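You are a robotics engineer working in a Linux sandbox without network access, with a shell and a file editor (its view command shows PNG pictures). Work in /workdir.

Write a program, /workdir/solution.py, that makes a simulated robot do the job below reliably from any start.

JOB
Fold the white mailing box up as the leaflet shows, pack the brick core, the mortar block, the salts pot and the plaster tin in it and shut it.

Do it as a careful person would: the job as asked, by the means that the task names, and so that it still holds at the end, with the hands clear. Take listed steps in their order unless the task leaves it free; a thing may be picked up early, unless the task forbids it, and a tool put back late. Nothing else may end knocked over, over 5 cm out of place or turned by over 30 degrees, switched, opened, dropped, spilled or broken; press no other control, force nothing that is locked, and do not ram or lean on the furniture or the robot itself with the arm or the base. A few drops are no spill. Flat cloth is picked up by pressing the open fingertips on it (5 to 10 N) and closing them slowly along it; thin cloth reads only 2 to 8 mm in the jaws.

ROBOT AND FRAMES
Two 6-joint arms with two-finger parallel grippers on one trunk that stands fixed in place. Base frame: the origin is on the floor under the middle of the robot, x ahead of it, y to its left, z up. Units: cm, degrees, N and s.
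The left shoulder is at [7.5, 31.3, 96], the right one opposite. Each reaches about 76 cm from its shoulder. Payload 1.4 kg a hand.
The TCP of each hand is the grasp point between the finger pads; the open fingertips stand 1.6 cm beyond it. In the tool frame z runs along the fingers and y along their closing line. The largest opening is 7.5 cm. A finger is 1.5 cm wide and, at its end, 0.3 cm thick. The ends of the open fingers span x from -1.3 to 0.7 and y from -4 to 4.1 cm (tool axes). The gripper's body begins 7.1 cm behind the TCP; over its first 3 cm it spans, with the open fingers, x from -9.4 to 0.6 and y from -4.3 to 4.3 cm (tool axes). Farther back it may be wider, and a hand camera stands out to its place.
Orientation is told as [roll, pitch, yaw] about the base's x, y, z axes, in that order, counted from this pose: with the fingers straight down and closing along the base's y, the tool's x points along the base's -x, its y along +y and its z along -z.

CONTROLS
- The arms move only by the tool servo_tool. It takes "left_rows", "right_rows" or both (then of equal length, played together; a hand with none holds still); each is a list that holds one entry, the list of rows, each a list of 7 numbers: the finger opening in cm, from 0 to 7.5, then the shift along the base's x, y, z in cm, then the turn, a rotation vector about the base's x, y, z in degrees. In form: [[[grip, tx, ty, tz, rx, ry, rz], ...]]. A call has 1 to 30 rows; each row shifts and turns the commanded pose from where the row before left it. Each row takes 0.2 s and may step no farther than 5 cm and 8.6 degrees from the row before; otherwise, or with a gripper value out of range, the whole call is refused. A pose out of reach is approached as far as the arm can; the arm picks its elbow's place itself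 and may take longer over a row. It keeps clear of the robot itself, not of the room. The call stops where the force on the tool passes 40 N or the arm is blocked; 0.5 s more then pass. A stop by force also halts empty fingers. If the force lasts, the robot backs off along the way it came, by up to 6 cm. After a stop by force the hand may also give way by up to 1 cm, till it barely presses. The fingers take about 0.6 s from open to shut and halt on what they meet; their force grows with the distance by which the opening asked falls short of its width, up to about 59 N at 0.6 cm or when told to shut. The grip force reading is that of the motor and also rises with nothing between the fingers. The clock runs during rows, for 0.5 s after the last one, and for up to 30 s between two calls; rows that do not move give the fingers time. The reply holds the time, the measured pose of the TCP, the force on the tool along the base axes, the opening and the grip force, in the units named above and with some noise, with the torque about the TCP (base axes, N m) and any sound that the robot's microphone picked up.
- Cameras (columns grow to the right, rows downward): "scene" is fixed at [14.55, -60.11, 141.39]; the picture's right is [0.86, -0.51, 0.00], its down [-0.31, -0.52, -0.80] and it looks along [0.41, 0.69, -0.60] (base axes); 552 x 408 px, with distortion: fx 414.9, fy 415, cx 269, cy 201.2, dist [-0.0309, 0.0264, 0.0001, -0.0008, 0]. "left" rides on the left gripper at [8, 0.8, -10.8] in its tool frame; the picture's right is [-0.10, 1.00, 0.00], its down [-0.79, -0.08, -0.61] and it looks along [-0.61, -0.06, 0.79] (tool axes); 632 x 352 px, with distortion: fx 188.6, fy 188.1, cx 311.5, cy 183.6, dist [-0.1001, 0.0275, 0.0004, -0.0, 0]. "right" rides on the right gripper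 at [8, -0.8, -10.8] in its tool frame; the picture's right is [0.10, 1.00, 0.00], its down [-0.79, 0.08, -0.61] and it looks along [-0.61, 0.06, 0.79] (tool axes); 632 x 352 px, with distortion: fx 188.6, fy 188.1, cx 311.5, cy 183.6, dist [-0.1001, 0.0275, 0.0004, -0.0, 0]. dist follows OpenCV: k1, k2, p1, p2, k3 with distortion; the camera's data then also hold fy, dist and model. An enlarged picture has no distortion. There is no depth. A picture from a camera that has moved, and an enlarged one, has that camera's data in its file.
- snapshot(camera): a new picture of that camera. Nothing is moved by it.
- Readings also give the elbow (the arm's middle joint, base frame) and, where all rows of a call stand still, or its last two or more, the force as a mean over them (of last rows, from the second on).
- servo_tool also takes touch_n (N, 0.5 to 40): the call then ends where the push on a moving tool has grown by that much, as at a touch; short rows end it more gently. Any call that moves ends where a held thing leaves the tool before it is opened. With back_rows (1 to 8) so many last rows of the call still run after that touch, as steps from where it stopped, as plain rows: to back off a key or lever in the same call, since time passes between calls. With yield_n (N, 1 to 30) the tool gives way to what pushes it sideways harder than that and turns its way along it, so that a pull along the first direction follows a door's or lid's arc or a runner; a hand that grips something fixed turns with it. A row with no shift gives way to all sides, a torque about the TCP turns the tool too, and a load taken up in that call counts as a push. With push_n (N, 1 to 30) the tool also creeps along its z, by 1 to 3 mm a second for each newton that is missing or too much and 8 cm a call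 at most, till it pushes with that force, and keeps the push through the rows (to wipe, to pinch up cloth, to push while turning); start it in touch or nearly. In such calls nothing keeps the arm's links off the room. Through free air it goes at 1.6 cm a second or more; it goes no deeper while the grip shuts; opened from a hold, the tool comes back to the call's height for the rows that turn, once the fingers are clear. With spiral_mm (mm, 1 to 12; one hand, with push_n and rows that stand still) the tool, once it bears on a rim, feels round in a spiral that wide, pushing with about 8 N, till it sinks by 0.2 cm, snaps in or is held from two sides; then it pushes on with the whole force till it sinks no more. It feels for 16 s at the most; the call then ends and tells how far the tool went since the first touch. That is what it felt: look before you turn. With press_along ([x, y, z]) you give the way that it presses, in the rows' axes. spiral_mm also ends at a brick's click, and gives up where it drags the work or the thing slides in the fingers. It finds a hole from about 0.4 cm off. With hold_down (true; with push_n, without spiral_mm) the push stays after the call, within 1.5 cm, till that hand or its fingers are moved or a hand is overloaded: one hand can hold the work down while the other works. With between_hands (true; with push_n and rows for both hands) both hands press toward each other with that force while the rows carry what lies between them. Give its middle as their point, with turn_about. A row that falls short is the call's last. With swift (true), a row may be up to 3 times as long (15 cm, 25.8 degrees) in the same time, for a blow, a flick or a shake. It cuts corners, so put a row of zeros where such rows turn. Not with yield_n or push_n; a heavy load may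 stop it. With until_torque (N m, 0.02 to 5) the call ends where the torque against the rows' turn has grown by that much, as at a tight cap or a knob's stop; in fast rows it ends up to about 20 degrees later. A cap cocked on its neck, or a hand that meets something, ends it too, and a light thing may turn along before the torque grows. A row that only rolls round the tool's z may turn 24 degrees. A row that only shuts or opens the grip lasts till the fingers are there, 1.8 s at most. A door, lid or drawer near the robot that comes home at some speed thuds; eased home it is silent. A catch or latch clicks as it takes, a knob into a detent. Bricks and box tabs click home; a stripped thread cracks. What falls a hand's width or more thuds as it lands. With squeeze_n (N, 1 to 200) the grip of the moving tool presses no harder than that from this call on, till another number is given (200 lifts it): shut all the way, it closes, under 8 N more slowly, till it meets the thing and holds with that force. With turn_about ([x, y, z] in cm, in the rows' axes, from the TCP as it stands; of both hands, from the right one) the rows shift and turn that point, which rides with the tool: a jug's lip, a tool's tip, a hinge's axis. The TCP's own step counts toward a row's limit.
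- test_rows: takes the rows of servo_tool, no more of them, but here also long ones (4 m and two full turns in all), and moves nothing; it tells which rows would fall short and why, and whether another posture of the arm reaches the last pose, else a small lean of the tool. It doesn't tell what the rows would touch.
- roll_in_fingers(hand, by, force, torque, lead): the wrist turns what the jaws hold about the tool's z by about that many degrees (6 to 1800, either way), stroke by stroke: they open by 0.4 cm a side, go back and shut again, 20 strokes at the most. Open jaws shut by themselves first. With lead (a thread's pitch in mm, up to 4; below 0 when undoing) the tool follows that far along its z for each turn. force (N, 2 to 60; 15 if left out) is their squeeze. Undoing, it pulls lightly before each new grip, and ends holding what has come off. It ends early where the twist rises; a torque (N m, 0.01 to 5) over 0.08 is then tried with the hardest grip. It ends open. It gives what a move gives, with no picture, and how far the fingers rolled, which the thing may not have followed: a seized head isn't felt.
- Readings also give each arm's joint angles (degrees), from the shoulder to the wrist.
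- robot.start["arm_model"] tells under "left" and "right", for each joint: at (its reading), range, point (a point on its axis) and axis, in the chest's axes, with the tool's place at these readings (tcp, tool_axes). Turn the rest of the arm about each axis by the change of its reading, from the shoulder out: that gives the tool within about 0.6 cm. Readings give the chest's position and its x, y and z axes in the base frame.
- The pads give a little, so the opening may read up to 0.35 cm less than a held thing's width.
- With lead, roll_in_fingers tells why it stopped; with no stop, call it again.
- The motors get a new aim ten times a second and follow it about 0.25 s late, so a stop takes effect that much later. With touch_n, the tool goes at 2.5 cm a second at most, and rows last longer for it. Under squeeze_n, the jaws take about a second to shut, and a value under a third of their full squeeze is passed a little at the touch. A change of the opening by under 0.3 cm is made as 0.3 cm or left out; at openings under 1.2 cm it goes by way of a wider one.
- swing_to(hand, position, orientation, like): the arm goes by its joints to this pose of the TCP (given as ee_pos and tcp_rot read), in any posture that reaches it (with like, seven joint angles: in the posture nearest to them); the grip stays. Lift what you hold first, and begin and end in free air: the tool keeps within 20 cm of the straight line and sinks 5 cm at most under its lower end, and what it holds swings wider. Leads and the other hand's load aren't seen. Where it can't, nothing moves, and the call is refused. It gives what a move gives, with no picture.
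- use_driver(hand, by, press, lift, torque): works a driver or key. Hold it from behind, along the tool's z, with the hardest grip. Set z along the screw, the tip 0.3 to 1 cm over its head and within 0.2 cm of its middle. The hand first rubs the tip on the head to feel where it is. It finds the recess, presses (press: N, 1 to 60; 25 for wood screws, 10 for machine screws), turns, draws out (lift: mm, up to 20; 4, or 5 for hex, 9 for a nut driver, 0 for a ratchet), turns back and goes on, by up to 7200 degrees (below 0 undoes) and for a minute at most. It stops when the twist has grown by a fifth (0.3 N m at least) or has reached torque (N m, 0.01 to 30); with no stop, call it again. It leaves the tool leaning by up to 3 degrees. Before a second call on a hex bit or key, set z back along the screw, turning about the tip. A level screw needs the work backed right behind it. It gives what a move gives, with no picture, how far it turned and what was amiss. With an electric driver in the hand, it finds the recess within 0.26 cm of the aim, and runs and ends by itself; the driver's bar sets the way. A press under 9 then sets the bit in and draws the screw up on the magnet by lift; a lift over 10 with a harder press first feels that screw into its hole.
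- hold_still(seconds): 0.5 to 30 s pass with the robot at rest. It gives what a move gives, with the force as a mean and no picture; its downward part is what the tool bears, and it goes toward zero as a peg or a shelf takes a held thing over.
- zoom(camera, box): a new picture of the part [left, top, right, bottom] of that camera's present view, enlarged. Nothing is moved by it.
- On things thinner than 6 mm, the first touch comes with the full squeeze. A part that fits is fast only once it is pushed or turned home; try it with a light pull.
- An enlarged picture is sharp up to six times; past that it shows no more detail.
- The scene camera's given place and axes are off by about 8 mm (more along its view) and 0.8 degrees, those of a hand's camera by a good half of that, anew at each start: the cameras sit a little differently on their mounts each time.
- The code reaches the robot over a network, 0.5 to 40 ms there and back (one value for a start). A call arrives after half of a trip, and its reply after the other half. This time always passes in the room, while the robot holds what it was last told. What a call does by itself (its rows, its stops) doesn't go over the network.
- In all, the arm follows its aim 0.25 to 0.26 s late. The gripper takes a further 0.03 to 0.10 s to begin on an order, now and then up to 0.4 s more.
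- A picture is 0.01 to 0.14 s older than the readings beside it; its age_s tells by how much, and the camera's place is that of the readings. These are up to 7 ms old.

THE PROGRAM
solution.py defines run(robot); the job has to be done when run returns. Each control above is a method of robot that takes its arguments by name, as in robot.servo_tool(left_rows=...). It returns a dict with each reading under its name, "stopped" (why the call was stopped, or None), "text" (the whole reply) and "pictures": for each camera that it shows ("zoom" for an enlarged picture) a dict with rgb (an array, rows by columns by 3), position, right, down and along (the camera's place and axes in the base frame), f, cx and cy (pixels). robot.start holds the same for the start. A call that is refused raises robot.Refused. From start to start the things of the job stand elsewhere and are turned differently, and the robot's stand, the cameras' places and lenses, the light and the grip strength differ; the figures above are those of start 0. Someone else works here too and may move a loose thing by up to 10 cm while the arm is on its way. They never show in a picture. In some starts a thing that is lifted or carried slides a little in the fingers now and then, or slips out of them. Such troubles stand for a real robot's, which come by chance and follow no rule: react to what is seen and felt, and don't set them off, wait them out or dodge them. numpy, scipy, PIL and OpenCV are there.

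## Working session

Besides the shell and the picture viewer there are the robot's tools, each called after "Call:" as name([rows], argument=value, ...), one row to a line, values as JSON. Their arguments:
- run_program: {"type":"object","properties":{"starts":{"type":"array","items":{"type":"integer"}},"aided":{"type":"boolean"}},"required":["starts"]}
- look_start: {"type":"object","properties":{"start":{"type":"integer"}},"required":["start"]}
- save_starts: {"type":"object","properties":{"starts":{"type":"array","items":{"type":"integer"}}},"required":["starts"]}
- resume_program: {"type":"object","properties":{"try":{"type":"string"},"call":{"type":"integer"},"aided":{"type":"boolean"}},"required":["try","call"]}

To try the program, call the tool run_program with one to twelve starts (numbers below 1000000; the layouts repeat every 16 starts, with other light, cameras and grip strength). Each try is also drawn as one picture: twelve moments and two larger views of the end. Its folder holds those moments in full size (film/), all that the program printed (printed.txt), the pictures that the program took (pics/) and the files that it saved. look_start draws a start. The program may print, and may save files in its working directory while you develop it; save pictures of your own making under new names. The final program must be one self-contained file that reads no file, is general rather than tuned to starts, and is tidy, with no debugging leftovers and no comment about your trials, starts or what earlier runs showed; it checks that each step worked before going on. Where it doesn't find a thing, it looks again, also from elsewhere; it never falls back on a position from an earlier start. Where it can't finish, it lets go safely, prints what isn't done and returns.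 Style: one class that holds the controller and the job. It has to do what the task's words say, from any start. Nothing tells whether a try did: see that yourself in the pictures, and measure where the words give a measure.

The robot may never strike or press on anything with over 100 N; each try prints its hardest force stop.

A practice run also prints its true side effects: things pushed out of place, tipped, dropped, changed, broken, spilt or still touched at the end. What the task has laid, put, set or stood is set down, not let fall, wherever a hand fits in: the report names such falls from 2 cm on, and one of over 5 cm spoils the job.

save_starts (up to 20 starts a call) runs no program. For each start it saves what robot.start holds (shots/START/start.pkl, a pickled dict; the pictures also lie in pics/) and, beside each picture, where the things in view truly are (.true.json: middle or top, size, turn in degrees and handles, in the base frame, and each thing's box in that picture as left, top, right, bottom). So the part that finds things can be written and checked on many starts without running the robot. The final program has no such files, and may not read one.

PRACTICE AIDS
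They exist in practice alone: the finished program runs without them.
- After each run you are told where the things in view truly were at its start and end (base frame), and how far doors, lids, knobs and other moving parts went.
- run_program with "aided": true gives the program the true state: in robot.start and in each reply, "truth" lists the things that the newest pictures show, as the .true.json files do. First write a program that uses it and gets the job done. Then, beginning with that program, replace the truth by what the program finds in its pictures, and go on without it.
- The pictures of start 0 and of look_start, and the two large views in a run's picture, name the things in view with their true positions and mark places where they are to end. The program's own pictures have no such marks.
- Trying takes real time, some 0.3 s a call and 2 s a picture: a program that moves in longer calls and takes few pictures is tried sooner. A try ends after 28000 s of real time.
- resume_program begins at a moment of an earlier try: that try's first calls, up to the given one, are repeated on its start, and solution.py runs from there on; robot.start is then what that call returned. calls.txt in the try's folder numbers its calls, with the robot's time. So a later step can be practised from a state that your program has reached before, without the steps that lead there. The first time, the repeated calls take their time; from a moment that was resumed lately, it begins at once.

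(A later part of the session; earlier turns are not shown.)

```bash
cd /workdir && cat src/c_see.py src/z_dev.py && cat mk.sh summ.sh x_pry.py && nproc && free -g
```

```text
    # ------------------------------------------------------------ seeing

    def photograph(self, camera, close=False):
        """A new picture with the arms' readings at that time. A close one of the scene shows only the box."""
        if close and camera == "scene":
            whole = dict(self.robot.start["pictures"]["scene"], camera=camera)
            R, origin = (part[EDGE_OWNER] for part in box_frames(self.box))
            points = (apply(R, EDGE_POINTS[:]) + origin)[::4, None] + 4 * np.vstack([np.eye(3), -np.eye(3)])
            pixels = project(whole, *self.camera_pose(whole), points).reshape(-1, 2)
            corners = np.clip([pixels.min(0), pixels.max(0)], 0, whole["rgb"].shape[1::-1])
            picture = self.robot.zoom(camera=camera, box=corners.astype(int).ravel().tolist())["pictures"]["zoom"]
        else:
            picture = self.robot.snapshot(camera=camera)["pictures"][camera]
        picture = dict(picture, camera=camera, joints={hand: self.read_joints(hand) for hand in HANDS},
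                       gaps={hand: self.reading[hand + "_finger_gap"] for hand in HANDS}, shake=0.3)
        if camera in HANDS:
            (eye, view), (at, axis) = stated_pose(picture), self.camera_mount[camera]
            R = view @ axis.T
            q = arm_joints(camera, eye - R @ at, R)
            picture["joints"][camera] = q - LINK_GIVE * joint_load(camera, q, self.now[camera].force)
            picture["shake"] = 1 + length(self.now[camera].force) / 5
        return self.develop(picture)

    def develop(self, picture):
        white = cv2.GaussianBlur(np.log(picture["rgb"].min(2).astype(np.float32) + 20), (0, 0), 0.8)
        return dict(picture, white=white)

    def camera_pose(self, picture, state=None):
        state = self.state if state is None else state
        camera = picture["camera"]
        if camera == "scene":
            eye, view = stated_pose(picture)
            return eye + state[..., SCENE][..., :3], turn(state[..., SCENE][..., 3:]) @ view
        errors = state[..., ARM[camera]]
        p, R = self.true_pose(camera, picture["joints"][camera], errors)
        at, axis = self.camera_mount[camera]
        return p + apply(R, at + errors[..., 16:19]), R @ turn(errors[..., 19:22]) @ axis

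    def behind_arms(self, picture, eye, rays):
        """Which rays pass through or close by an arm."""
        hidden = np.zeros(rays.shape[:-1], bool)
        for hand in HANDS:
            balls = self.balls(self.true_links(hand, picture["joints"][hand]), picture["gaps"][hand]) - eye
            own = hand == picture["camera"]
            shown = (LINK == 3) & ~CAMERA_BALLS & (FROM_TIP < 12) if own else LINK >= 0
            radius = RADIUS[shown] + (0.7 if own else 1.0 + 0.06 * FROM_TIP[shown])
            along = np.maximum(rays @ balls[shown].T, 0)
            hidden |= (dot(balls[shown], balls[shown]) - along ** 2 < radius ** 2).any(-1)
        return hidden

    def silhouette(self, picture, eye, view, frames):
        """Points of the box's outline that the picture shows, their outward directions, panels and cm a pixel."""
        R = frames[0][EDGE_OWNER]
        points = apply(R, EDGE_POINTS) + frames[1][EDGE_OWNER]
        outward, normal = apply(R, EDGE_OUTWARD), R[:, :, 2]
        away = unit(np.cross(np.cross(outward, normal), points - eye))
        away *= np.sign(dot(away, outward))[:, None]
        points = points + times(HALF * np.tanh(5 * dot(away, normal)), normal)
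        pixels = project(picture, eye, view, points)
        size = 0.05 / (length(project(picture, eye, view, points + 0.05 * away) - pixels) + 1e-9)
        height, width = picture["white"].shape
        keep = (pixels > 4).all(1) & (pixels < (width - 5, height - 5)).all(1) & (size < 1)
        points, away, owner, size = points[keep], away[keep], EDGE_OWNER[keep], size[keep]
        keep = ~self.behind_arms(picture, eye, unit(points - eye))
        for offset, on_card in ((2 * size + 0.2, False), (-1.5 * size - 0.15, True)):
            keep &= (cast(frames, eye, unit(points + times(offset, away) - eye))[0] >= 0) == on_card
        return points[keep], away[keep], owner[keep], size[keep]

    def edge_rows(self, picture, state, jolt, spread, shrink):
        """Find the outline near where the state puts it: offsets, their slopes in the state, reach, panels."""
        steps = np.vstack([state, state + 1e-3 * np.eye(len(state))[:BOX.start]])
        eyes, views = self.camera_pose(picture, steps)
        spins = np.vstack([np.radians(rotvec(views[1:] @ views[0].T)) / 1e-3, np.zeros((3, 3)), np.radians(np.eye(3))])
        shifts = np.vstack([(eyes[1:] - eyes[0]) / 1e-3, np.eye(3), np.zeros((3, 3))])
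        eye, view = eyes[0] + jolt[:3], turn(jolt[3:]) @ views[0]
        frames = box_frames(state[BOX])
        points, away, owner, size = self.silhouette(picture, eye, view, frames)
        by_camera = -(away @ shifts.T + np.cross(points - eye, away) @ spins.T)
        hinges = apply(frames[0], np.array([[*p.hinge, 0] for p in PANELS.values()])) + frames[1]
        folds = apply(frames[0], np.cross([[*p.outward, 0] for p in PANELS.values()], UP))
        whole = turn(UP, state[BOX][5])
        by_pose = np.radians(np.cross(points - state[BOX][:3], away) @ whole)
        by_crease = np.radians(dot(np.cross(folds, points[:, None] - hinges), away[:, None])) * MOVES[owner]
        slopes = np.hstack([by_camera[:, :-6], away, by_pose, by_crease, by_camera[:, -6:]])
        doubt = np.sqrt(dot(slopes[:, :-6] @ spread, slopes[:, :-6])) / size
        reach = np.maximum(np.minimum(2.5 * doubt, 36) * shrink, 3)
        marks = np.linspace(-1, 1, 49) * reach[:, None]
        lines = points[:, None] + times(marks * size[:, None], away[:, None])
        half = times(np.maximum(0.7, reach / 20) * size, away)[:, None]
        drop = np.nan_to_num(sample(picture["white"], project(picture, eye, view, lines - half))
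                             - sample(picture["white"], project(picture, eye, view, lines + half)))
        drop[self.behind_arms(picture, eye, unit(lines[:, ::4] - eye)).repeat(4, 1)[:, :49]] = 0
        best = (drop * np.exp(-0.5 * np.linspace(-1, 1, 49) ** 2)).argmax(1)
        rows = np.arange(len(best))
        found = (drop[rows, best] > 0.08) & (best > 0) & (best < 48)
        return marks[rows, best] * size, slopes, reach, size, found, owner

    def fit(self, pictures):
        """Refine the whole state on the card's outline. Gives, by panel, how much was in view and how much matched."""
        count = len(self.state)
        size_all = count + 6 * len(pictures)
        prior = np.zeros((size_all, size_all))
        prior[:count, :count] = np.linalg.inv(self.spread)
        jolts = np.concatenate([p["shake"] * np.array([0.07] * 3 + [0.15] * 3) for p in pictures])
        prior[count:, count:] = np.diag(jolts ** -2.0)
        change = np.zeros(size_all)
        for shrink in (1, 1, 0.7, 0.5, 0.35, 0.25, 0.15, 0.1, 0, 0):
            parts = []
            for i, picture in enumerate(pictures):
                own = slice(count + 6 * i, count + 6 * i + 6)
                offset, slopes, *rest = self.edge_rows(picture, self.state + change[:count], change[own],
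                                                       self.spread, shrink)
                wide = np.zeros((len(offset), size_all))
                wide[:, :count], wide[:, own] = slopes[:, :count], slopes[:, count:]
                parts.append((offset, wide, *rest))
            offset, slopes, reach, size, found, owner = (np.concatenate(part) for part in zip(*parts))
            noise = np.hypot(reach * size / 5, 0.05)
            step = np.zeros(size_all)
            for _ in range(5):
                weight = found / (1 + ((offset - slopes @ step) / noise) ** 2) / (2.5 * noise) ** 2
                known = prior + slopes.T @ (slopes * weight[:, None])
                step = np.linalg.solve(known, slopes.T @ (weight * offset) - prior @ change)
            change += step
        matched = found & (np.abs(offset - slopes @ step) < 1.2 * size + 0.1)
        tally = np.array([np.bincount(owner, weights, len(NAMES)) for weights in (None, matched)], float)
        return self.state + change[:count], np.linalg.inv(known)[:count, :count], tally

    def doubt(self, shift=0.0, heading=0.0, **creases):
        """Admit that the box may have slid, turned or folded."""
        for index, amount in [(0, shift), (1, shift), (5, heading)] + [(CREASE[n], a) for n, a in creases.items()]:
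            self.spread[BOX.start + index, BOX.start + index] += amount ** 2

    def expect(self, index, value, doubt):
        """Set one value of the box's state anew, given by its index or its crease's name."""
        i = BOX.start + CREASE.get(index, index)
        self.state[i] = value
        self.spread[i, :] = self.spread[:, i] = 0
        self.spread[i, i] = doubt ** 2

    def look(self, cameras=("scene",) + HANDS):
        self.state, self.spread, tally = self.fit([self.photograph(camera, True) for camera in cameras])
        return tally

    def check(self, **angles):
        for name, angle in angles.items():
            self.expect(name, angle, 8)
        self.doubt(0.5, 2)
        self.look()



# ================= development harness =================
import os, pickle, time, traceback, sys
np.set_printoptions(precision=2, suppress=True, linewidth=220)
import types
_m = types.ModuleType('solmod'); sys.modules['solmod'] = _m; _m.Way = Way; Way.__module__ = 'solmod'
LIVE = 'runs' in os.getcwd()
def LOG(*a):
    if LIVE:
        with open('log.txt', 'a') as f: print(*a, file=f)
    else: print(*a, flush=True)
def DUMP(name, x):
    if LIVE:
        with open(name, 'ab') as f: pickle.dump(x, f)
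def START(): return int(os.getcwd().split('start')[-1].split('_')[0]) if LIVE else int(os.environ.get('START', 0))
PART = {'front wall': 'front', 'wall top': 'top', 'inner wall': 'inner', 'back wall': 'back', 'lid': 'lid', 'lid flap': 'flap'}
for _w, _t in (('right', '+'), ('left', '-')):
    PART.update({_w + ' side': 'side' + _t, _w + ' front ear': 'front ear' + _t, _w + ' back ear': 'back ear' + _t, _w + ' lid wing': 'wing' + _t})
SHORT = {n: n.replace('front ear', 'fe').replace('back ear', 'be').replace('side', 's').replace('wing', 'w') for n in NAMES}
class Proxy:
    def __init__(s, r, calls=0):
        s.r = r; s.start = r.start; s.Refused = r.Refused; s.calls = calls; s.moves = 0; s.truth = {}; s.age = {}; s.absorb(r.start)
    def absorb(s, rep):
        T = rep.get('truth') or []
        if isinstance(T, dict): T = T['things']
        T = {t['name'].replace('white mailing box ', ''): t for t in T}
        s.age.update({k: s.moves for k in T}); s.truth.update(T)
    def __getattr__(s, n):
        def f(**k):
            s.calls += 1; s.moves += n not in ('snapshot', 'zoom'); rep = getattr(s.r, n)(**k); s.absorb(rep)
            for l in rep.get('text', '').split('\n'):
                if any(w in l.lower() for w in ('sound', 'heard', 'click', 'thud', 'out of reach')): LOG(f'   ## c{s.calls}', l[-100:])
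            if rep.get('stopped'): LOG(f'   ## c{s.calls} stopped', rep['stopped'])
            return rep
        return f
    def angles(s): return {PART[k]: t['now'] for k, t in s.truth.items() if k in PART and s.age.get(k) == s.moves}
    def text(s, full=False):
        b = s.truth.get('white mailing box')
        if not b: return ''
        now = {SHORT[PART[k]]: round(t['now']) for k, t in sorted(s.truth.items()) if k in PART}; now['at'] = '%.1f,%.1f,%.0f/%s' % (*b['centre'][:2], b['yaw'], b['tilt'])
        old = s.__dict__.setdefault('shown', {k: 0 for k in SHORT.values()})
        new = {k: v for k, v in now.items() if full and v or (v != old.get(k) if k == 'at' else abs(v - old.get(k, 0)) > 1)}; old.update(new)
        return ' '.join(f'{k}={v}' for k, v in new.items())
def fmt(x):
    if isinstance(x, Plan): return f'{x.cost:.1f} ' + ' '.join(h[0] + fmt(v) for h, v in x.settings.items()) + (' SLIDE' + fmt(x.slide) if x.slide else '')
    if isinstance(x, dict): return '{' + ' '.join(f'{k}:{fmt(v)}' for k, v in x.items()) + '}'
    return f'{x:.2g}' if isinstance(x, float) and abs(x) < 10 else f'{x:.0f}' if isinstance(x, float) else str(x)
class Dev(BoxPacker):
    cheat = True
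    def note(s, *a): LOG(f' c{s.robot.calls}', *map(fmt, a))
    def follow(s, paths, **k):
        super().follow(paths, **k)
        for h in paths:
            if s.now[h].step >= 2 and not s.now[h].force.any() and length(s.miss(h)) < 0.7:
                t = s.robot.text()
                if t: LOG(f"   . c{s.robot.calls} {h[0]} |", t)
                continue
            LOG(f"   . c{s.robot.calls} {h[0]} z{(lambda p, R: p[2] + TIP * R[2, 2] - TABLE)(*s.true_pose(h)):.1f}", *np.round(turn(UP, -s.box[5]) @ s.miss(h), 1), 'F', *np.round(turn(UP, -s.box[5]) @ s.felt(h), 1), *(['g', s.reading[h + '_finger_gap']] if s.now[h].gap or s.held[h] else []), '|', s.robot.text())
    def send(s, aims, **k):
        try: return super().send(aims, **k)
        finally: s.record()
    def record(s):
        box = s.box.copy()
        for k, t in s.robot.truth.items():
            if k in PART: box[CREASE[PART[k]]] = t['now']
        rec = dict(call=s.robot.calls, box=box, truth=dict(s.robot.truth), hands={})
        for h in HANDS:
            q = s.read_joints(h); F = s.felt(h)
            rec['hands'][h] = (*s.true_pose(h, q - LINK_GIVE * joint_load(h, q, F)), s.reading[h + '_finger_gap'], F, s.now[h].p, s.now[h].R, s.now[h].gap)
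        DUMP('rec.pkl', rec)
    def develop(s, p):
        s.__dict__.setdefault('raw', []).append(dict(p, rgb=cv2.imencode('.png', p['rgb'])[1]))
        return super().develop(p)
    def event(s, kind, before, **more):
        DUMP('looks.pkl', dict(kind=kind, call=s.robot.calls, pictures=s.__dict__.pop('raw', []), before=before, state=s.state.copy(), spread=s.spread.copy(), mount=s.camera_mount,
             truth=dict(s.robot.truth), angles=s.robot.angles(), packed=dict(s.packed), places=dict(s.places), **more))
    def things_cheat(s):
        for n, t in s.robot.truth.items():
            if n in SIZES and n not in s.packed and n not in s.held.values():
                s.places[n] = np.array(t['centre'])
                if n == 'mortar block': s.headings[n] = t['yaw']
    def find_card(s):
        if not s.cheat: return super().find_card()
        for c in HANDS + ('scene',): s.photograph(c)
        s.event('find_card', (s.state.copy(), s.spread.copy()))
        b = s.robot.truth['white mailing box']; s.things_cheat()
        s.expect(0, b['centre'][0], 1); s.expect(1, b['centre'][1], 1); s.expect(5, b['yaw'], 2)
        foot = {0: 74, 1: 69, 2: 57, 3: 75, 4: 63, 5: 71, 6: 72, 7: 62, 8: 58, 9: 63, 10: 71, 11: 67, 12: 67, 13: 62, 14: 71, 15: 62}[START() % 16]
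        s.to_leaflet = np.hypot(np.maximum(foot - FLOOR_PLAN[..., 0], 0), np.maximum(np.abs(FLOOR_PLAN[..., 1] - b['centre'][1]) - 30, 0))
        s.look(('scene',))
    def find_things(s):
        for c in HANDS + ('scene',): s.photograph(c)
        s.event('things', (s.state.copy(), s.spread.copy())); s.things_cheat()
    def look(s, cameras=('scene',) + HANDS, expected=None):
        before = s.state.copy(), s.spread.copy()
        pictures = [s.photograph(c, True) for c in cameras]
        if expected is not None: s.doubt(0.5, 2)
        for n, v in s.robot.angles().items():
            if abs(v - s.angle(n)) > 1: s.expect(n, v, 1)
        b = s.robot.truth['white mailing box']
        if s.robot.age['white mailing box'] == s.robot.moves:
            if length(s.box[:2] - b['centre'][:2]) > 2 or abs((s.box[5] - b['yaw'] + 180) % 360 - 180) > 4:
                LOG('   POSE OFF', s.box[[0, 1, 5]], b['centre'][:2], b['yaw'])
                s.expect(0, b['centre'][0], 1); s.expect(1, b['centre'][1], 1); s.expect(5, s.box[5] + (b['yaw'] - s.box[5] + 180) % 360 - 180, 2)
        s.state, s.spread, t = s.fit(pictures)
        s.event('look' if expected is None else 'check', before, expected=expected)
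        if expected is not None: LOG(f' c{s.robot.calls} check {int(t[1].sum())}/{int(t[0].sum())}', ' '.join(f'{SHORT[n]}={s.angle(n):.0f}' for n in expected), '@', *np.round(s.box[[0, 1, 5]], 1))
        return t
    def check(s, **angles):
        if not LIVE:
            for n, v in angles.items(): s.expect(n, v, 1)
            if angles.get('top') == 90: s.clicks = 2
            return
        s.look(expected=angles)
def run(robot):
    first = 0; job = None
    src = CONFIG.get('resume', {}); src = src.get(START()) if isinstance(src, dict) else src
    if src and robot.start.get('clock', 0) > 0.01:
        calls, D, first, start = pickle.load(open(f'/workdir/runs/{src}.pkl', 'rb'))
        job = Dev.__new__(Dev); job.__dict__.update(D); job.robot = Proxy(robot, calls); job.robot.truth = {**job.old_truth, **job.robot.truth}; job.robot.start = start
    else: job = Dev(Proxy(robot))
    job.cheat = CONFIG.get('cheat', True)
    steps = job.steps()
    if 'exp' in CONFIG:
        G = dict(globals()); exec(open('/workdir/' + CONFIG['exp']).read(), G); steps[CONFIG['at']:] = [lambda: G['experiment'](job)]
    for i in range(first, min(len(steps), CONFIG.get('until', 99))):
        LOG(f'== {i} call {job.robot.calls} t={job.reading["clock"]:.0f} cpu={time.process_time():.0f}')
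        try: steps[i]()
        except Exception: LOG(traceback.format_exc()[-400:]); break
        job.old_truth = job.robot.truth
        if LIVE: pickle.dump((job.robot.calls, {k: v for k, v in job.__dict__.items() if k != 'robot'}, i + 1, dict(job.robot.start)), open(f'state{i + 1}.pkl', 'wb'))
    LOG(f'== end call {job.robot.calls} t={job.reading["clock"]:.0f} cpu={time.process_time():.0f}', job.robot.text(True))
#!/bin/bash
# usage: mk.sh 'python dict for CONFIG'
cd /workdir; cat src/a_head.py src/b_ctrl.py src/c_see.py src/d_ways.py src/e_job.py > main.py
cat main.py src/z_dev.py > solution.py; echo "CONFIG = ${1:-{\}}" >> solution.py
python3 -m py_compile solution.py
#!/bin/bash
# summ.sh runs... : brief log
for r in "$@"; do echo "#### $r"; grep -v '^   \.' runs/$r/log.txt | grep -v '^== [0-9]' | sed -E 's/ [lr]\{[^}]*\}//g; s/ c[0-9]+ (plan|else|then)/ \1/; s/ try / /; s/ check [0-9]+\/[0-9]+/ =>/; s/ @ .*//' | tr '\n' ';' | sed -E "s,stopped in row [0-9]+ ,,g; s,\(the readings[^;]*;,,g; s,the commanded pose is now the measured one,,g; s,File .*Unfinished:,UNFINISHED,; s,POSE OFF[^;]*;,OFF;,g" | tr -s ' '; echo; done
def experiment(s):
    quiet = lambda paths: BoxPacker.follow(s, paths)
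    for side in s.by_distance('side') + ['front']:
        sg = PANELS[side].outward[0]
        if sg: hold = s.pressing("base", sorted((-1 * sg, -5.5 * sg)), (-3.5, 3.5), 23, 6); args = [side, [5.47], (-4, 4), 13, 8.7, 4]; fo = 0.6
        else: hold = s.pressing("base", (-2, 2), (-2, 3), 20, 6); args = [side, [5.48, 0.63, 5.32], (-2, 2), 11, 6, 2.5]; fo = 0.7
        try:
            plan = s.arrange([s.prying(*args, fo, 10)], hold, False)
            s.arrange = lambda *a, **k: plan
            hand, _ = s.team_up(None, hold); del s.arrange
            for label, under, pressf, follow, slow in [('base', 6, 1, fo, 0), ('slow', 6, 1, fo, 1), ('u14', 14, 1, fo, 0), ('u14slow', 14, 1, fo, 1), ('u22', 22, 1, fo, 0), ('p.6', 14, 0.6, fo, 0), ('u2', 2, 1, fo, 0)]:
                a = list(args); a[4] *= pressf
                ways = s.prying(*a, follow, under)[0](plan.settings[hand])[0]
                quiet({hand: ways[:2]}); s.settle(hand); quiet({hand: ways[2:3]}); quiet({hand: ways[3:4]}); quiet({hand: ways[4:5]})
                z0 = (lambda p, R: (p + apply(R, (0, -2 * np.sign(-plan.settings[hand]['flip']), TIP)))[2] - TABLE)(*s.true_pose(hand))
                out = []
                for part in ([[w] for w in ways[5:-2]] if slow else [ways[5:-2]]):
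                    quiet({hand: part}); m = s.miss(hand)
                    out.append('%.0f(%.1f,%.1f)' % (s.robot.truth[[k for k, v in PART.items() if v == side][0]]['now'], length(m[:2]), m[2]))
                LOG('X', side, label, 'z%.2f' % z0, *out)
                quiet({hand: ways[-2:]})
            s.let_go(); s.check()
        except Setback as e:
            LOG('setback', e); s.__dict__.pop('arrange', 0); s.let_go()
2
               total        used        free      shared  buff/cache   available
Mem:               3           0           3           0           0           3
Swap:              0           0           0
```

View /workdir/start0/pics/000_scene.png

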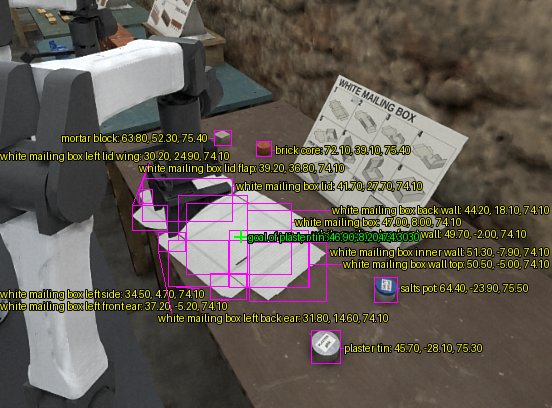

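```bash
cd /workdir; ls runs | tail -42 | tr '\n' ' '
```

```text
042_start12 043_start12 044_start12 045_start12 046_start12 047_start12 048_start12 049_start12 050_start12 051_start12 052_start12 053_start12 054_start12 055_start12 056_start12 057_start12 058_start12 059_start12 060_start0 060_start13 060_start18 060_start19 060_start21 060_start25 060_start26 060_start30 060_start31 060_start8 061_start0 061_start25 061_start8 062_start13 063_start17 063_start20 063_start22 063_start23 063_start27 063_start28 063_start32 063_start37 063_start40 063_start42 
```

```bash
cd /workdir && for r in runs/061_*; do echo $r; grep '^X' $r/log.txt | cut -c3- | sed -E 's/\([^)]*\)//g' | tr '\n' ';' | cut -c1-700; echo; done
```

```text
runs/061_start0
side- base z0.28 10;side- slow z0.27 1 1 3 4 7 9;side- u14 z0.36 9;side- u14slow z0.33 1 1 2 4 6 9;side- u22 z0.43 9;side- p.6 z0.36 0;side- u2 z0.28 11;side+ base z0.08 10;side+ slow z0.40 -0 -0 0 0 0 0;front base z0.08 10;front slow z0.05 2 3 5 7 8 10;front u14 z0.14 11;front u14slow z0.11 2 2 5 6 8 10;front u22 z0.13 -0;front p.6 z0.11 0;front u2 z0.07 10;

runs/061_start25
side- base z0.24 12;side- slow z0.22 1 2 4 6 8 12;side- u14 z0.31 12;side- u14slow z0.30 1 4 6 8 9 10;side- u22 z0.38 10;side- p.6 z0.29 0;side- u2 z0.31 12;side+ base z0.22 9;side+ slow z0.28 -0 0 3 5 7 9;side+ u14 z0.33 8;side+ u14slow z0.30 -0 0 1 4 7 10;side+ u22 z0.41 9;side+ p.6 z0.34 10;side+ u2 z0.21 9;front base z-0.03 10;front slow z-0.06 1 4 5 7 8 10;front u14 z0.02 10;front u14slow z0.01 1 3 5 6 8 0;front u22 z0.05 0;front p.6 z-0.01 11;front u2 z-0.01 0;

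runs/061_start8
side+ base z0.11 11;side+ slow z0.09 0 4 5 8 11 12;side+ u14 z0.13 12;side+ u14slow z0.14 0 3 5 7 9 12;side+ u22 z2.01 0;side+ p.6 z0.17 12;side+ u2 z0.18 10;front base z-0.11 11;front slow z-0.12 2 4 6 7 9 10;front u14 z-0.02 10;front u14slow z-0.05 2 4 6 8 9 10;front u22 z-0.03 11;front p.6 z-0.09 11;front u2 z-0.01 10;
```

```bash
cd /workdir && for r in 060_start0 060_start13 060_start18 060_start21; do echo "#### $r"; awk '/== 1 /,/== 3 /' runs/$r/log.txt | cut -c1-170 | grep -v '^==' | head -24; done
```

```text
#### 060_start0
 c35 try raise_side side-
 c35 plan 1.6 r{place:4.0 slant:28.1 flip:-1.0} l{u:2.6 v:3.5 heading:-2.5 lean:1.0 tip:0.0}
   . c38 l z-0.3 0.0 -0.4 0.2 F 1.1 -0.9 -26.4 g 5.92 | at=47.0,8.0,15/0
   . c46 r z0.3 0.0 -0.2 0.0 F 0.6 0.8 -4.6 g 4.0 | 
   . c47 r z0.4 0.2 -0.7 -0.1 F 6.6 2.5 -5.6 g 4.03 | 
   . c48 r z0.4 0.1 -0.9 -0.3 F 8.9 2.7 -3.3 g 4.07 | 
   . c49 r z3.4 4.4 -0.3 -0.2 F -0.3 -0.2 0.2 g 4.0 | 
 c55 check 354/355 s-=0 @ 46.0 8.8 15.5
 c55 try raise_side side-
 c55 plan 1.6 r{place:3.9 slant:26.9 flip:-0.7} l{u:1.0 v:3.0 heading:11.2 lean:3.4 tip:0.0}
   . c59 l z-0.4 0.1 -0.2 0.2 F 1.0 -0.8 -25.6 g 5.88 | 
   . c67 r z0.3 -0.5 -0.3 -0.1 F 0.7 0.9 -5.1 g 4.0 | 
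   . c68 r z0.3 0.2 -0.8 -0.2 F 6.2 2.4 -5.9 g 4.03 | 
   . c69 r z0.3 0.1 -1.1 -0.3 F 9.6 3.8 -5.3 g 4.07 | 
   . c70 r z3.4 4.5 -0.3 -0.3 F -0.2 -0.2 0.3 g 4.0 | 
 c76 check 356/359 s-=0 @ 46.1 8.8 15.6
 c76 try raise_side side-
 c76 plan 1.8 r{place:3.9 slant:25.6 flip:-0.1} l{u:5.0 v:3.5 heading:2.2 lean:-1.3 tip:0.0}
   . c79 l z-0.5 0.0 -0.2 0.2 F 0.9 -0.8 -25.8 g 5.88 | 
   . c87 r z0.3 -0.1 -0.2 -0.0 F 0.6 0.6 -4.4 g 4.0 | 
   . c88 r z0.3 0.1 -0.7 -0.2 F 6.5 2.0 -5.4 g 4.03 | 
   . c89 r z0.4 0.1 -1.0 -0.3 F 8.5 2.2 -3.2 g 4.07 | 
   . c90 r z3.4 4.5 -0.3 -0.3 F -0.0 -0.1 0.0 g 4.0 | 
 c96 check 359/361 s-=0 @ 46.2 8.7 15.5
#### 060_start13
 c35 try raise_side side-
 c35 plan 3.0 l{place:-2.2 slant:-27.6 flip:0.2} r{u:2.4 v:-3.5 heading:4.1 lean:-1.3 tip:0.0}
   . c38 r z-0.3 0.7 1.0 0.5 F -0.4 1.0 -26.1 g 5.93 | at=39.9,9.0,-14/0
   . c48 l z0.3 -0.2 0.3 -0.2 F 1.1 -1.8 -5.7 g 3.89 | 
   . c49 l z0.4 -0.4 0.4 -0.1 F 7.9 -3.3 -7.1 g 3.96 | 
   . c50 l z0.5 -0.3 0.4 -0.1 F 10.0 -2.6 -3.7 g 3.99 | 
   . c51 l z3.3 -0.5 0.5 -0.3 F 8.2 -1.1 -1.1 g 3.98 | s-=46
   . c53 l | s-=24 at=40.0,9.0,-14/0
   . c54 r | at=39.9,9.0,-15/0
 c57 check 307/309 s-=25 @ 38.9 9.4 -13.7
 c57 plan 4.9 l{place:-3.5 slant:-11.4 spin:174.4 lean:4.3 follow:1.8} r{u:2.3 v:-3.3 heading:156.4 lean:-15.0 tip:0.0}
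 c57 else 2.9 l{place:-2.3 slant:-11.1 spin:142.6 lean:-5.1 follow:-17.6} r{u:4.0 v:-2.9 heading:42.3 lean:3.7 tip:0.0} SLIDE{x:-5.0 y:-4.2 turn:-25.7}
 c57 plan 0.5 l{u:-3.4 v:4.0 heading:-9.0 lean:-0.7 tip:0.0}
   . c66 l z0.2 -0.0 0.1 0.0 F 0.4 -0.1 -5.3 g 6.08 | at=39.9,8.9,-14/0
   . c67 l z0.3 0.0 -0.0 0.1 F -0.9 -2.2 -5.1 g 6.1 | at=39.5,8.5,-15/0
   . c68 l z0.2 0.0 -0.1 0.1 F -0.8 -2.2 -5.1 g 6.11 | at=39.0,7.9,-16/0
   . c69 l z0.3 -0.1 0.1 0.1 F -0.6 -2.3 -5.0 g 6.11 | at=38.7,7.4,-16/0
   . c70 l z0.3 -0.2 -0.0 0.1 F -0.3 -2.4 -5.2 g 6.11 | at=38.5,6.7,-16/0
   . c71 l | at=38.5,6.6,-16/0
   POSE OFF [ 33.94   5.15 -39.44] [38.5, 6.6] -16.0
 c74 check 650/655  @ 37.6 6.8 -15.1
 c74 then 4.3 l{place:-5.0 slant:-7.0 spin:-10.0 lean:-0.8 follow:-17.1} r{u:5.5 v:-3.5 heading:33.5 lean:-3.7 tip:0.0}
   . c78 r z-0.3 -0.3 0.2 0.4 F -0.1 0.8 -26.2 g 5.94 | 
   . c86 l z0.6 -0.0 0.0 -0.1 F -0.1 0.0 1.1 | 
#### 060_start18
 c35 try raise_side side-
 c35 plan 1.2 r{place:4.0 slant:21.0 flip:-1.0} l{u:4.6 v:2.7 heading:-1.0 lean:5.2 tip:0.0}
   . c38 l z-0.3 -0.0 -0.2 0.2 F 0.5 -0.9 -26.4 g 6.08 | at=35.6,-2.5,28/0
   . c45 r z0.4 0.2 -0.3 0.0 F 0.5 1.3 -5.8 g 3.89 | 
   . c46 r z0.5 0.1 -0.3 -0.0 F 6.7 1.5 -6.3 g 3.94 | 
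   . c47 r z0.5 -0.4 -0.3 -0.1 F 9.7 2.0 -5.1 g 3.98 | 
   . c48 r z2.7 5.6 -0.6 -0.9 F 0.1 -0.3 1.4 g 3.9 | s-=6
 c54 check 435/476 s-=7 @ 35.0 -2.1 28.7
 c54 try raise_side side-
 c54 plan 4.3 r{place:3.3 slant:15.9 flip:-0.4} l{u:4.1 v:2.5 heading:-7.7 lean:3.3 tip:0.0}
   . c57 l z-0.4 0.0 -0.1 0.1 F 0.4 -1.1 -26.4 g 6.08 | 
   . c65 r z0.3 -0.1 -0.2 -0.0 F 0.3 0.8 -5.0 g 3.9 | s-=3
   . c66 r z0.4 0.4 -0.3 -0.0 F 5.8 -0.1 -2.9 g 3.94 | s-=6
   . c67 r z0.5 -0.4 -0.3 -0.1 F 9.2 1.0 -3.1 g 3.98 | 
   . c68 r z3.6 0.2 -0.3 0.1 F 7.2 1.0 -3.3 g 3.98 | s-=60
   . c70 r | s-=33
 c74 check 398/445 s-=34 @ 35.1 -2.1 28.6
 c74 plan 3.1 r{place:5.0 slant:1.5 spin:6.4 lean:6.5 follow:-16.5} l{u:3.9 v:-3.0 heading:-27.8 lean:-1.5 tip:0.0}
   . c78 l z-0.5 -0.1 -0.1 0.1 F 0.3 -1.0 -26.2 g 6.08 | 
   . c88 r z0.9 -0.1 0.0 -0.2 F -0.5 -0.8 2.6 | 
   . c89 r z0.9 -0.3 0.0 -0.3 F 3.2 -0.9 4.5 | 
   . c90 r z2.1 0.2 0.0 0.3 F 4.4 0.7 -0.7 | s-=49
   . c91 r z2.5 0.2 -0.0 0.2 F 3.3 0.3 -0.3 | s-=56
   . c92 r z2.8 -0.0 0.0 -0.0 F 2.7 -0.0 1.0 | s-=61
#### 060_start21
 c35 try raise_side side-
 c35 plan 5.1 r{place:3.0 slant:34.2 flip:-0.5} l{u:1.0 v:3.5 heading:-18.7 lean:-6.4 tip:0.0}
 c35 else 2.1 r{place:-0.9 slant:26.2 flip:-0.9} l{u:4.7 v:3.5 heading:-130.6 lean:-29.0 tip:0.0} SLIDE{x:-8.1 y:0.3 turn:10.2}
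 c35 plan 1.0 l{u:-5.0 v:3.9 heading:-47.9 lean:-2.0 tip:0.0}
   . c40 l | at=52.8,8.9,19/0
   . c41 l z0.1 -0.1 -0.1 -0.0 F 0.1 0.3 -5.9 g 6.05 | 
   . c42 l z0.2 -0.0 -0.4 0.1 F -2.4 1.1 -6.7 g 6.07 | at=51.9,8.7,19/0
   . c43 l z0.2 -0.0 -0.1 0.1 F -2.6 1.4 -5.1 g 6.05 | at=50.8,8.7,19/0
   . c44 l z0.3 -0.1 0.1 0.2 F -2.6 1.3 -4.9 g 6.05 | at=49.3,8.8,19/0
   . c45 l z0.3 0.3 0.1 0.2 F -2.9 1.2 -4.9 g 6.05 | at=48.0,8.7,20/0
   . c46 l | at=47.9,8.7,20/0
   POSE OFF [45.06  8.35 28.55] [47.9, 8.7] 20.0
 c49 check 707/717  @ 48.1 8.0 18.9
 c49 then 1.8 r{place:2.0 slant:28.0 flip:-0.8} l{u:2.0 v:3.4 heading:11.0 lean:0.8 tip:0.0}
   . c52 l z-0.4 -0.1 0.2 0.3 F -0.9 1.3 -26.0 g 6.03 | 
   . c61 r z0.2 -0.0 -0.2 -0.1 F 0.4 0.3 -3.8 g 3.94 | 
   . c62 r z0.2 0.6 -0.6 -0.3 F 4.9 0.6 -3.0 g 3.98 | 
   . c63 r z0.3 -0.0 -0.8 -0.4 F 8.6 1.7 -2.6 g 4.0 | 
   . c64 r z3.4 4.3 -0.6 -0.3 F -0.1 0.2 -0.0 g 3.96 | s-=4
 c70 check 516/520 s-=5 @ 48.2 8.1 18.9
 c70 try raise_side side-
 c70 plan 2.3 r{place:1.3 slant:25.7 flip:-0.3} l{u:4.9 v:3.5 heading:2.6 lean:-3.3 tip:0.0}
   . c73 l z-0.2 -1.7 1.0 0.4 F -0.5 1.2 -26.7 g 6.03 | 
   . c82 r z0.1 -0.0 -0.3 -0.2 F -0.0 0.1 -3.3 g 3.94 | s-=0
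```

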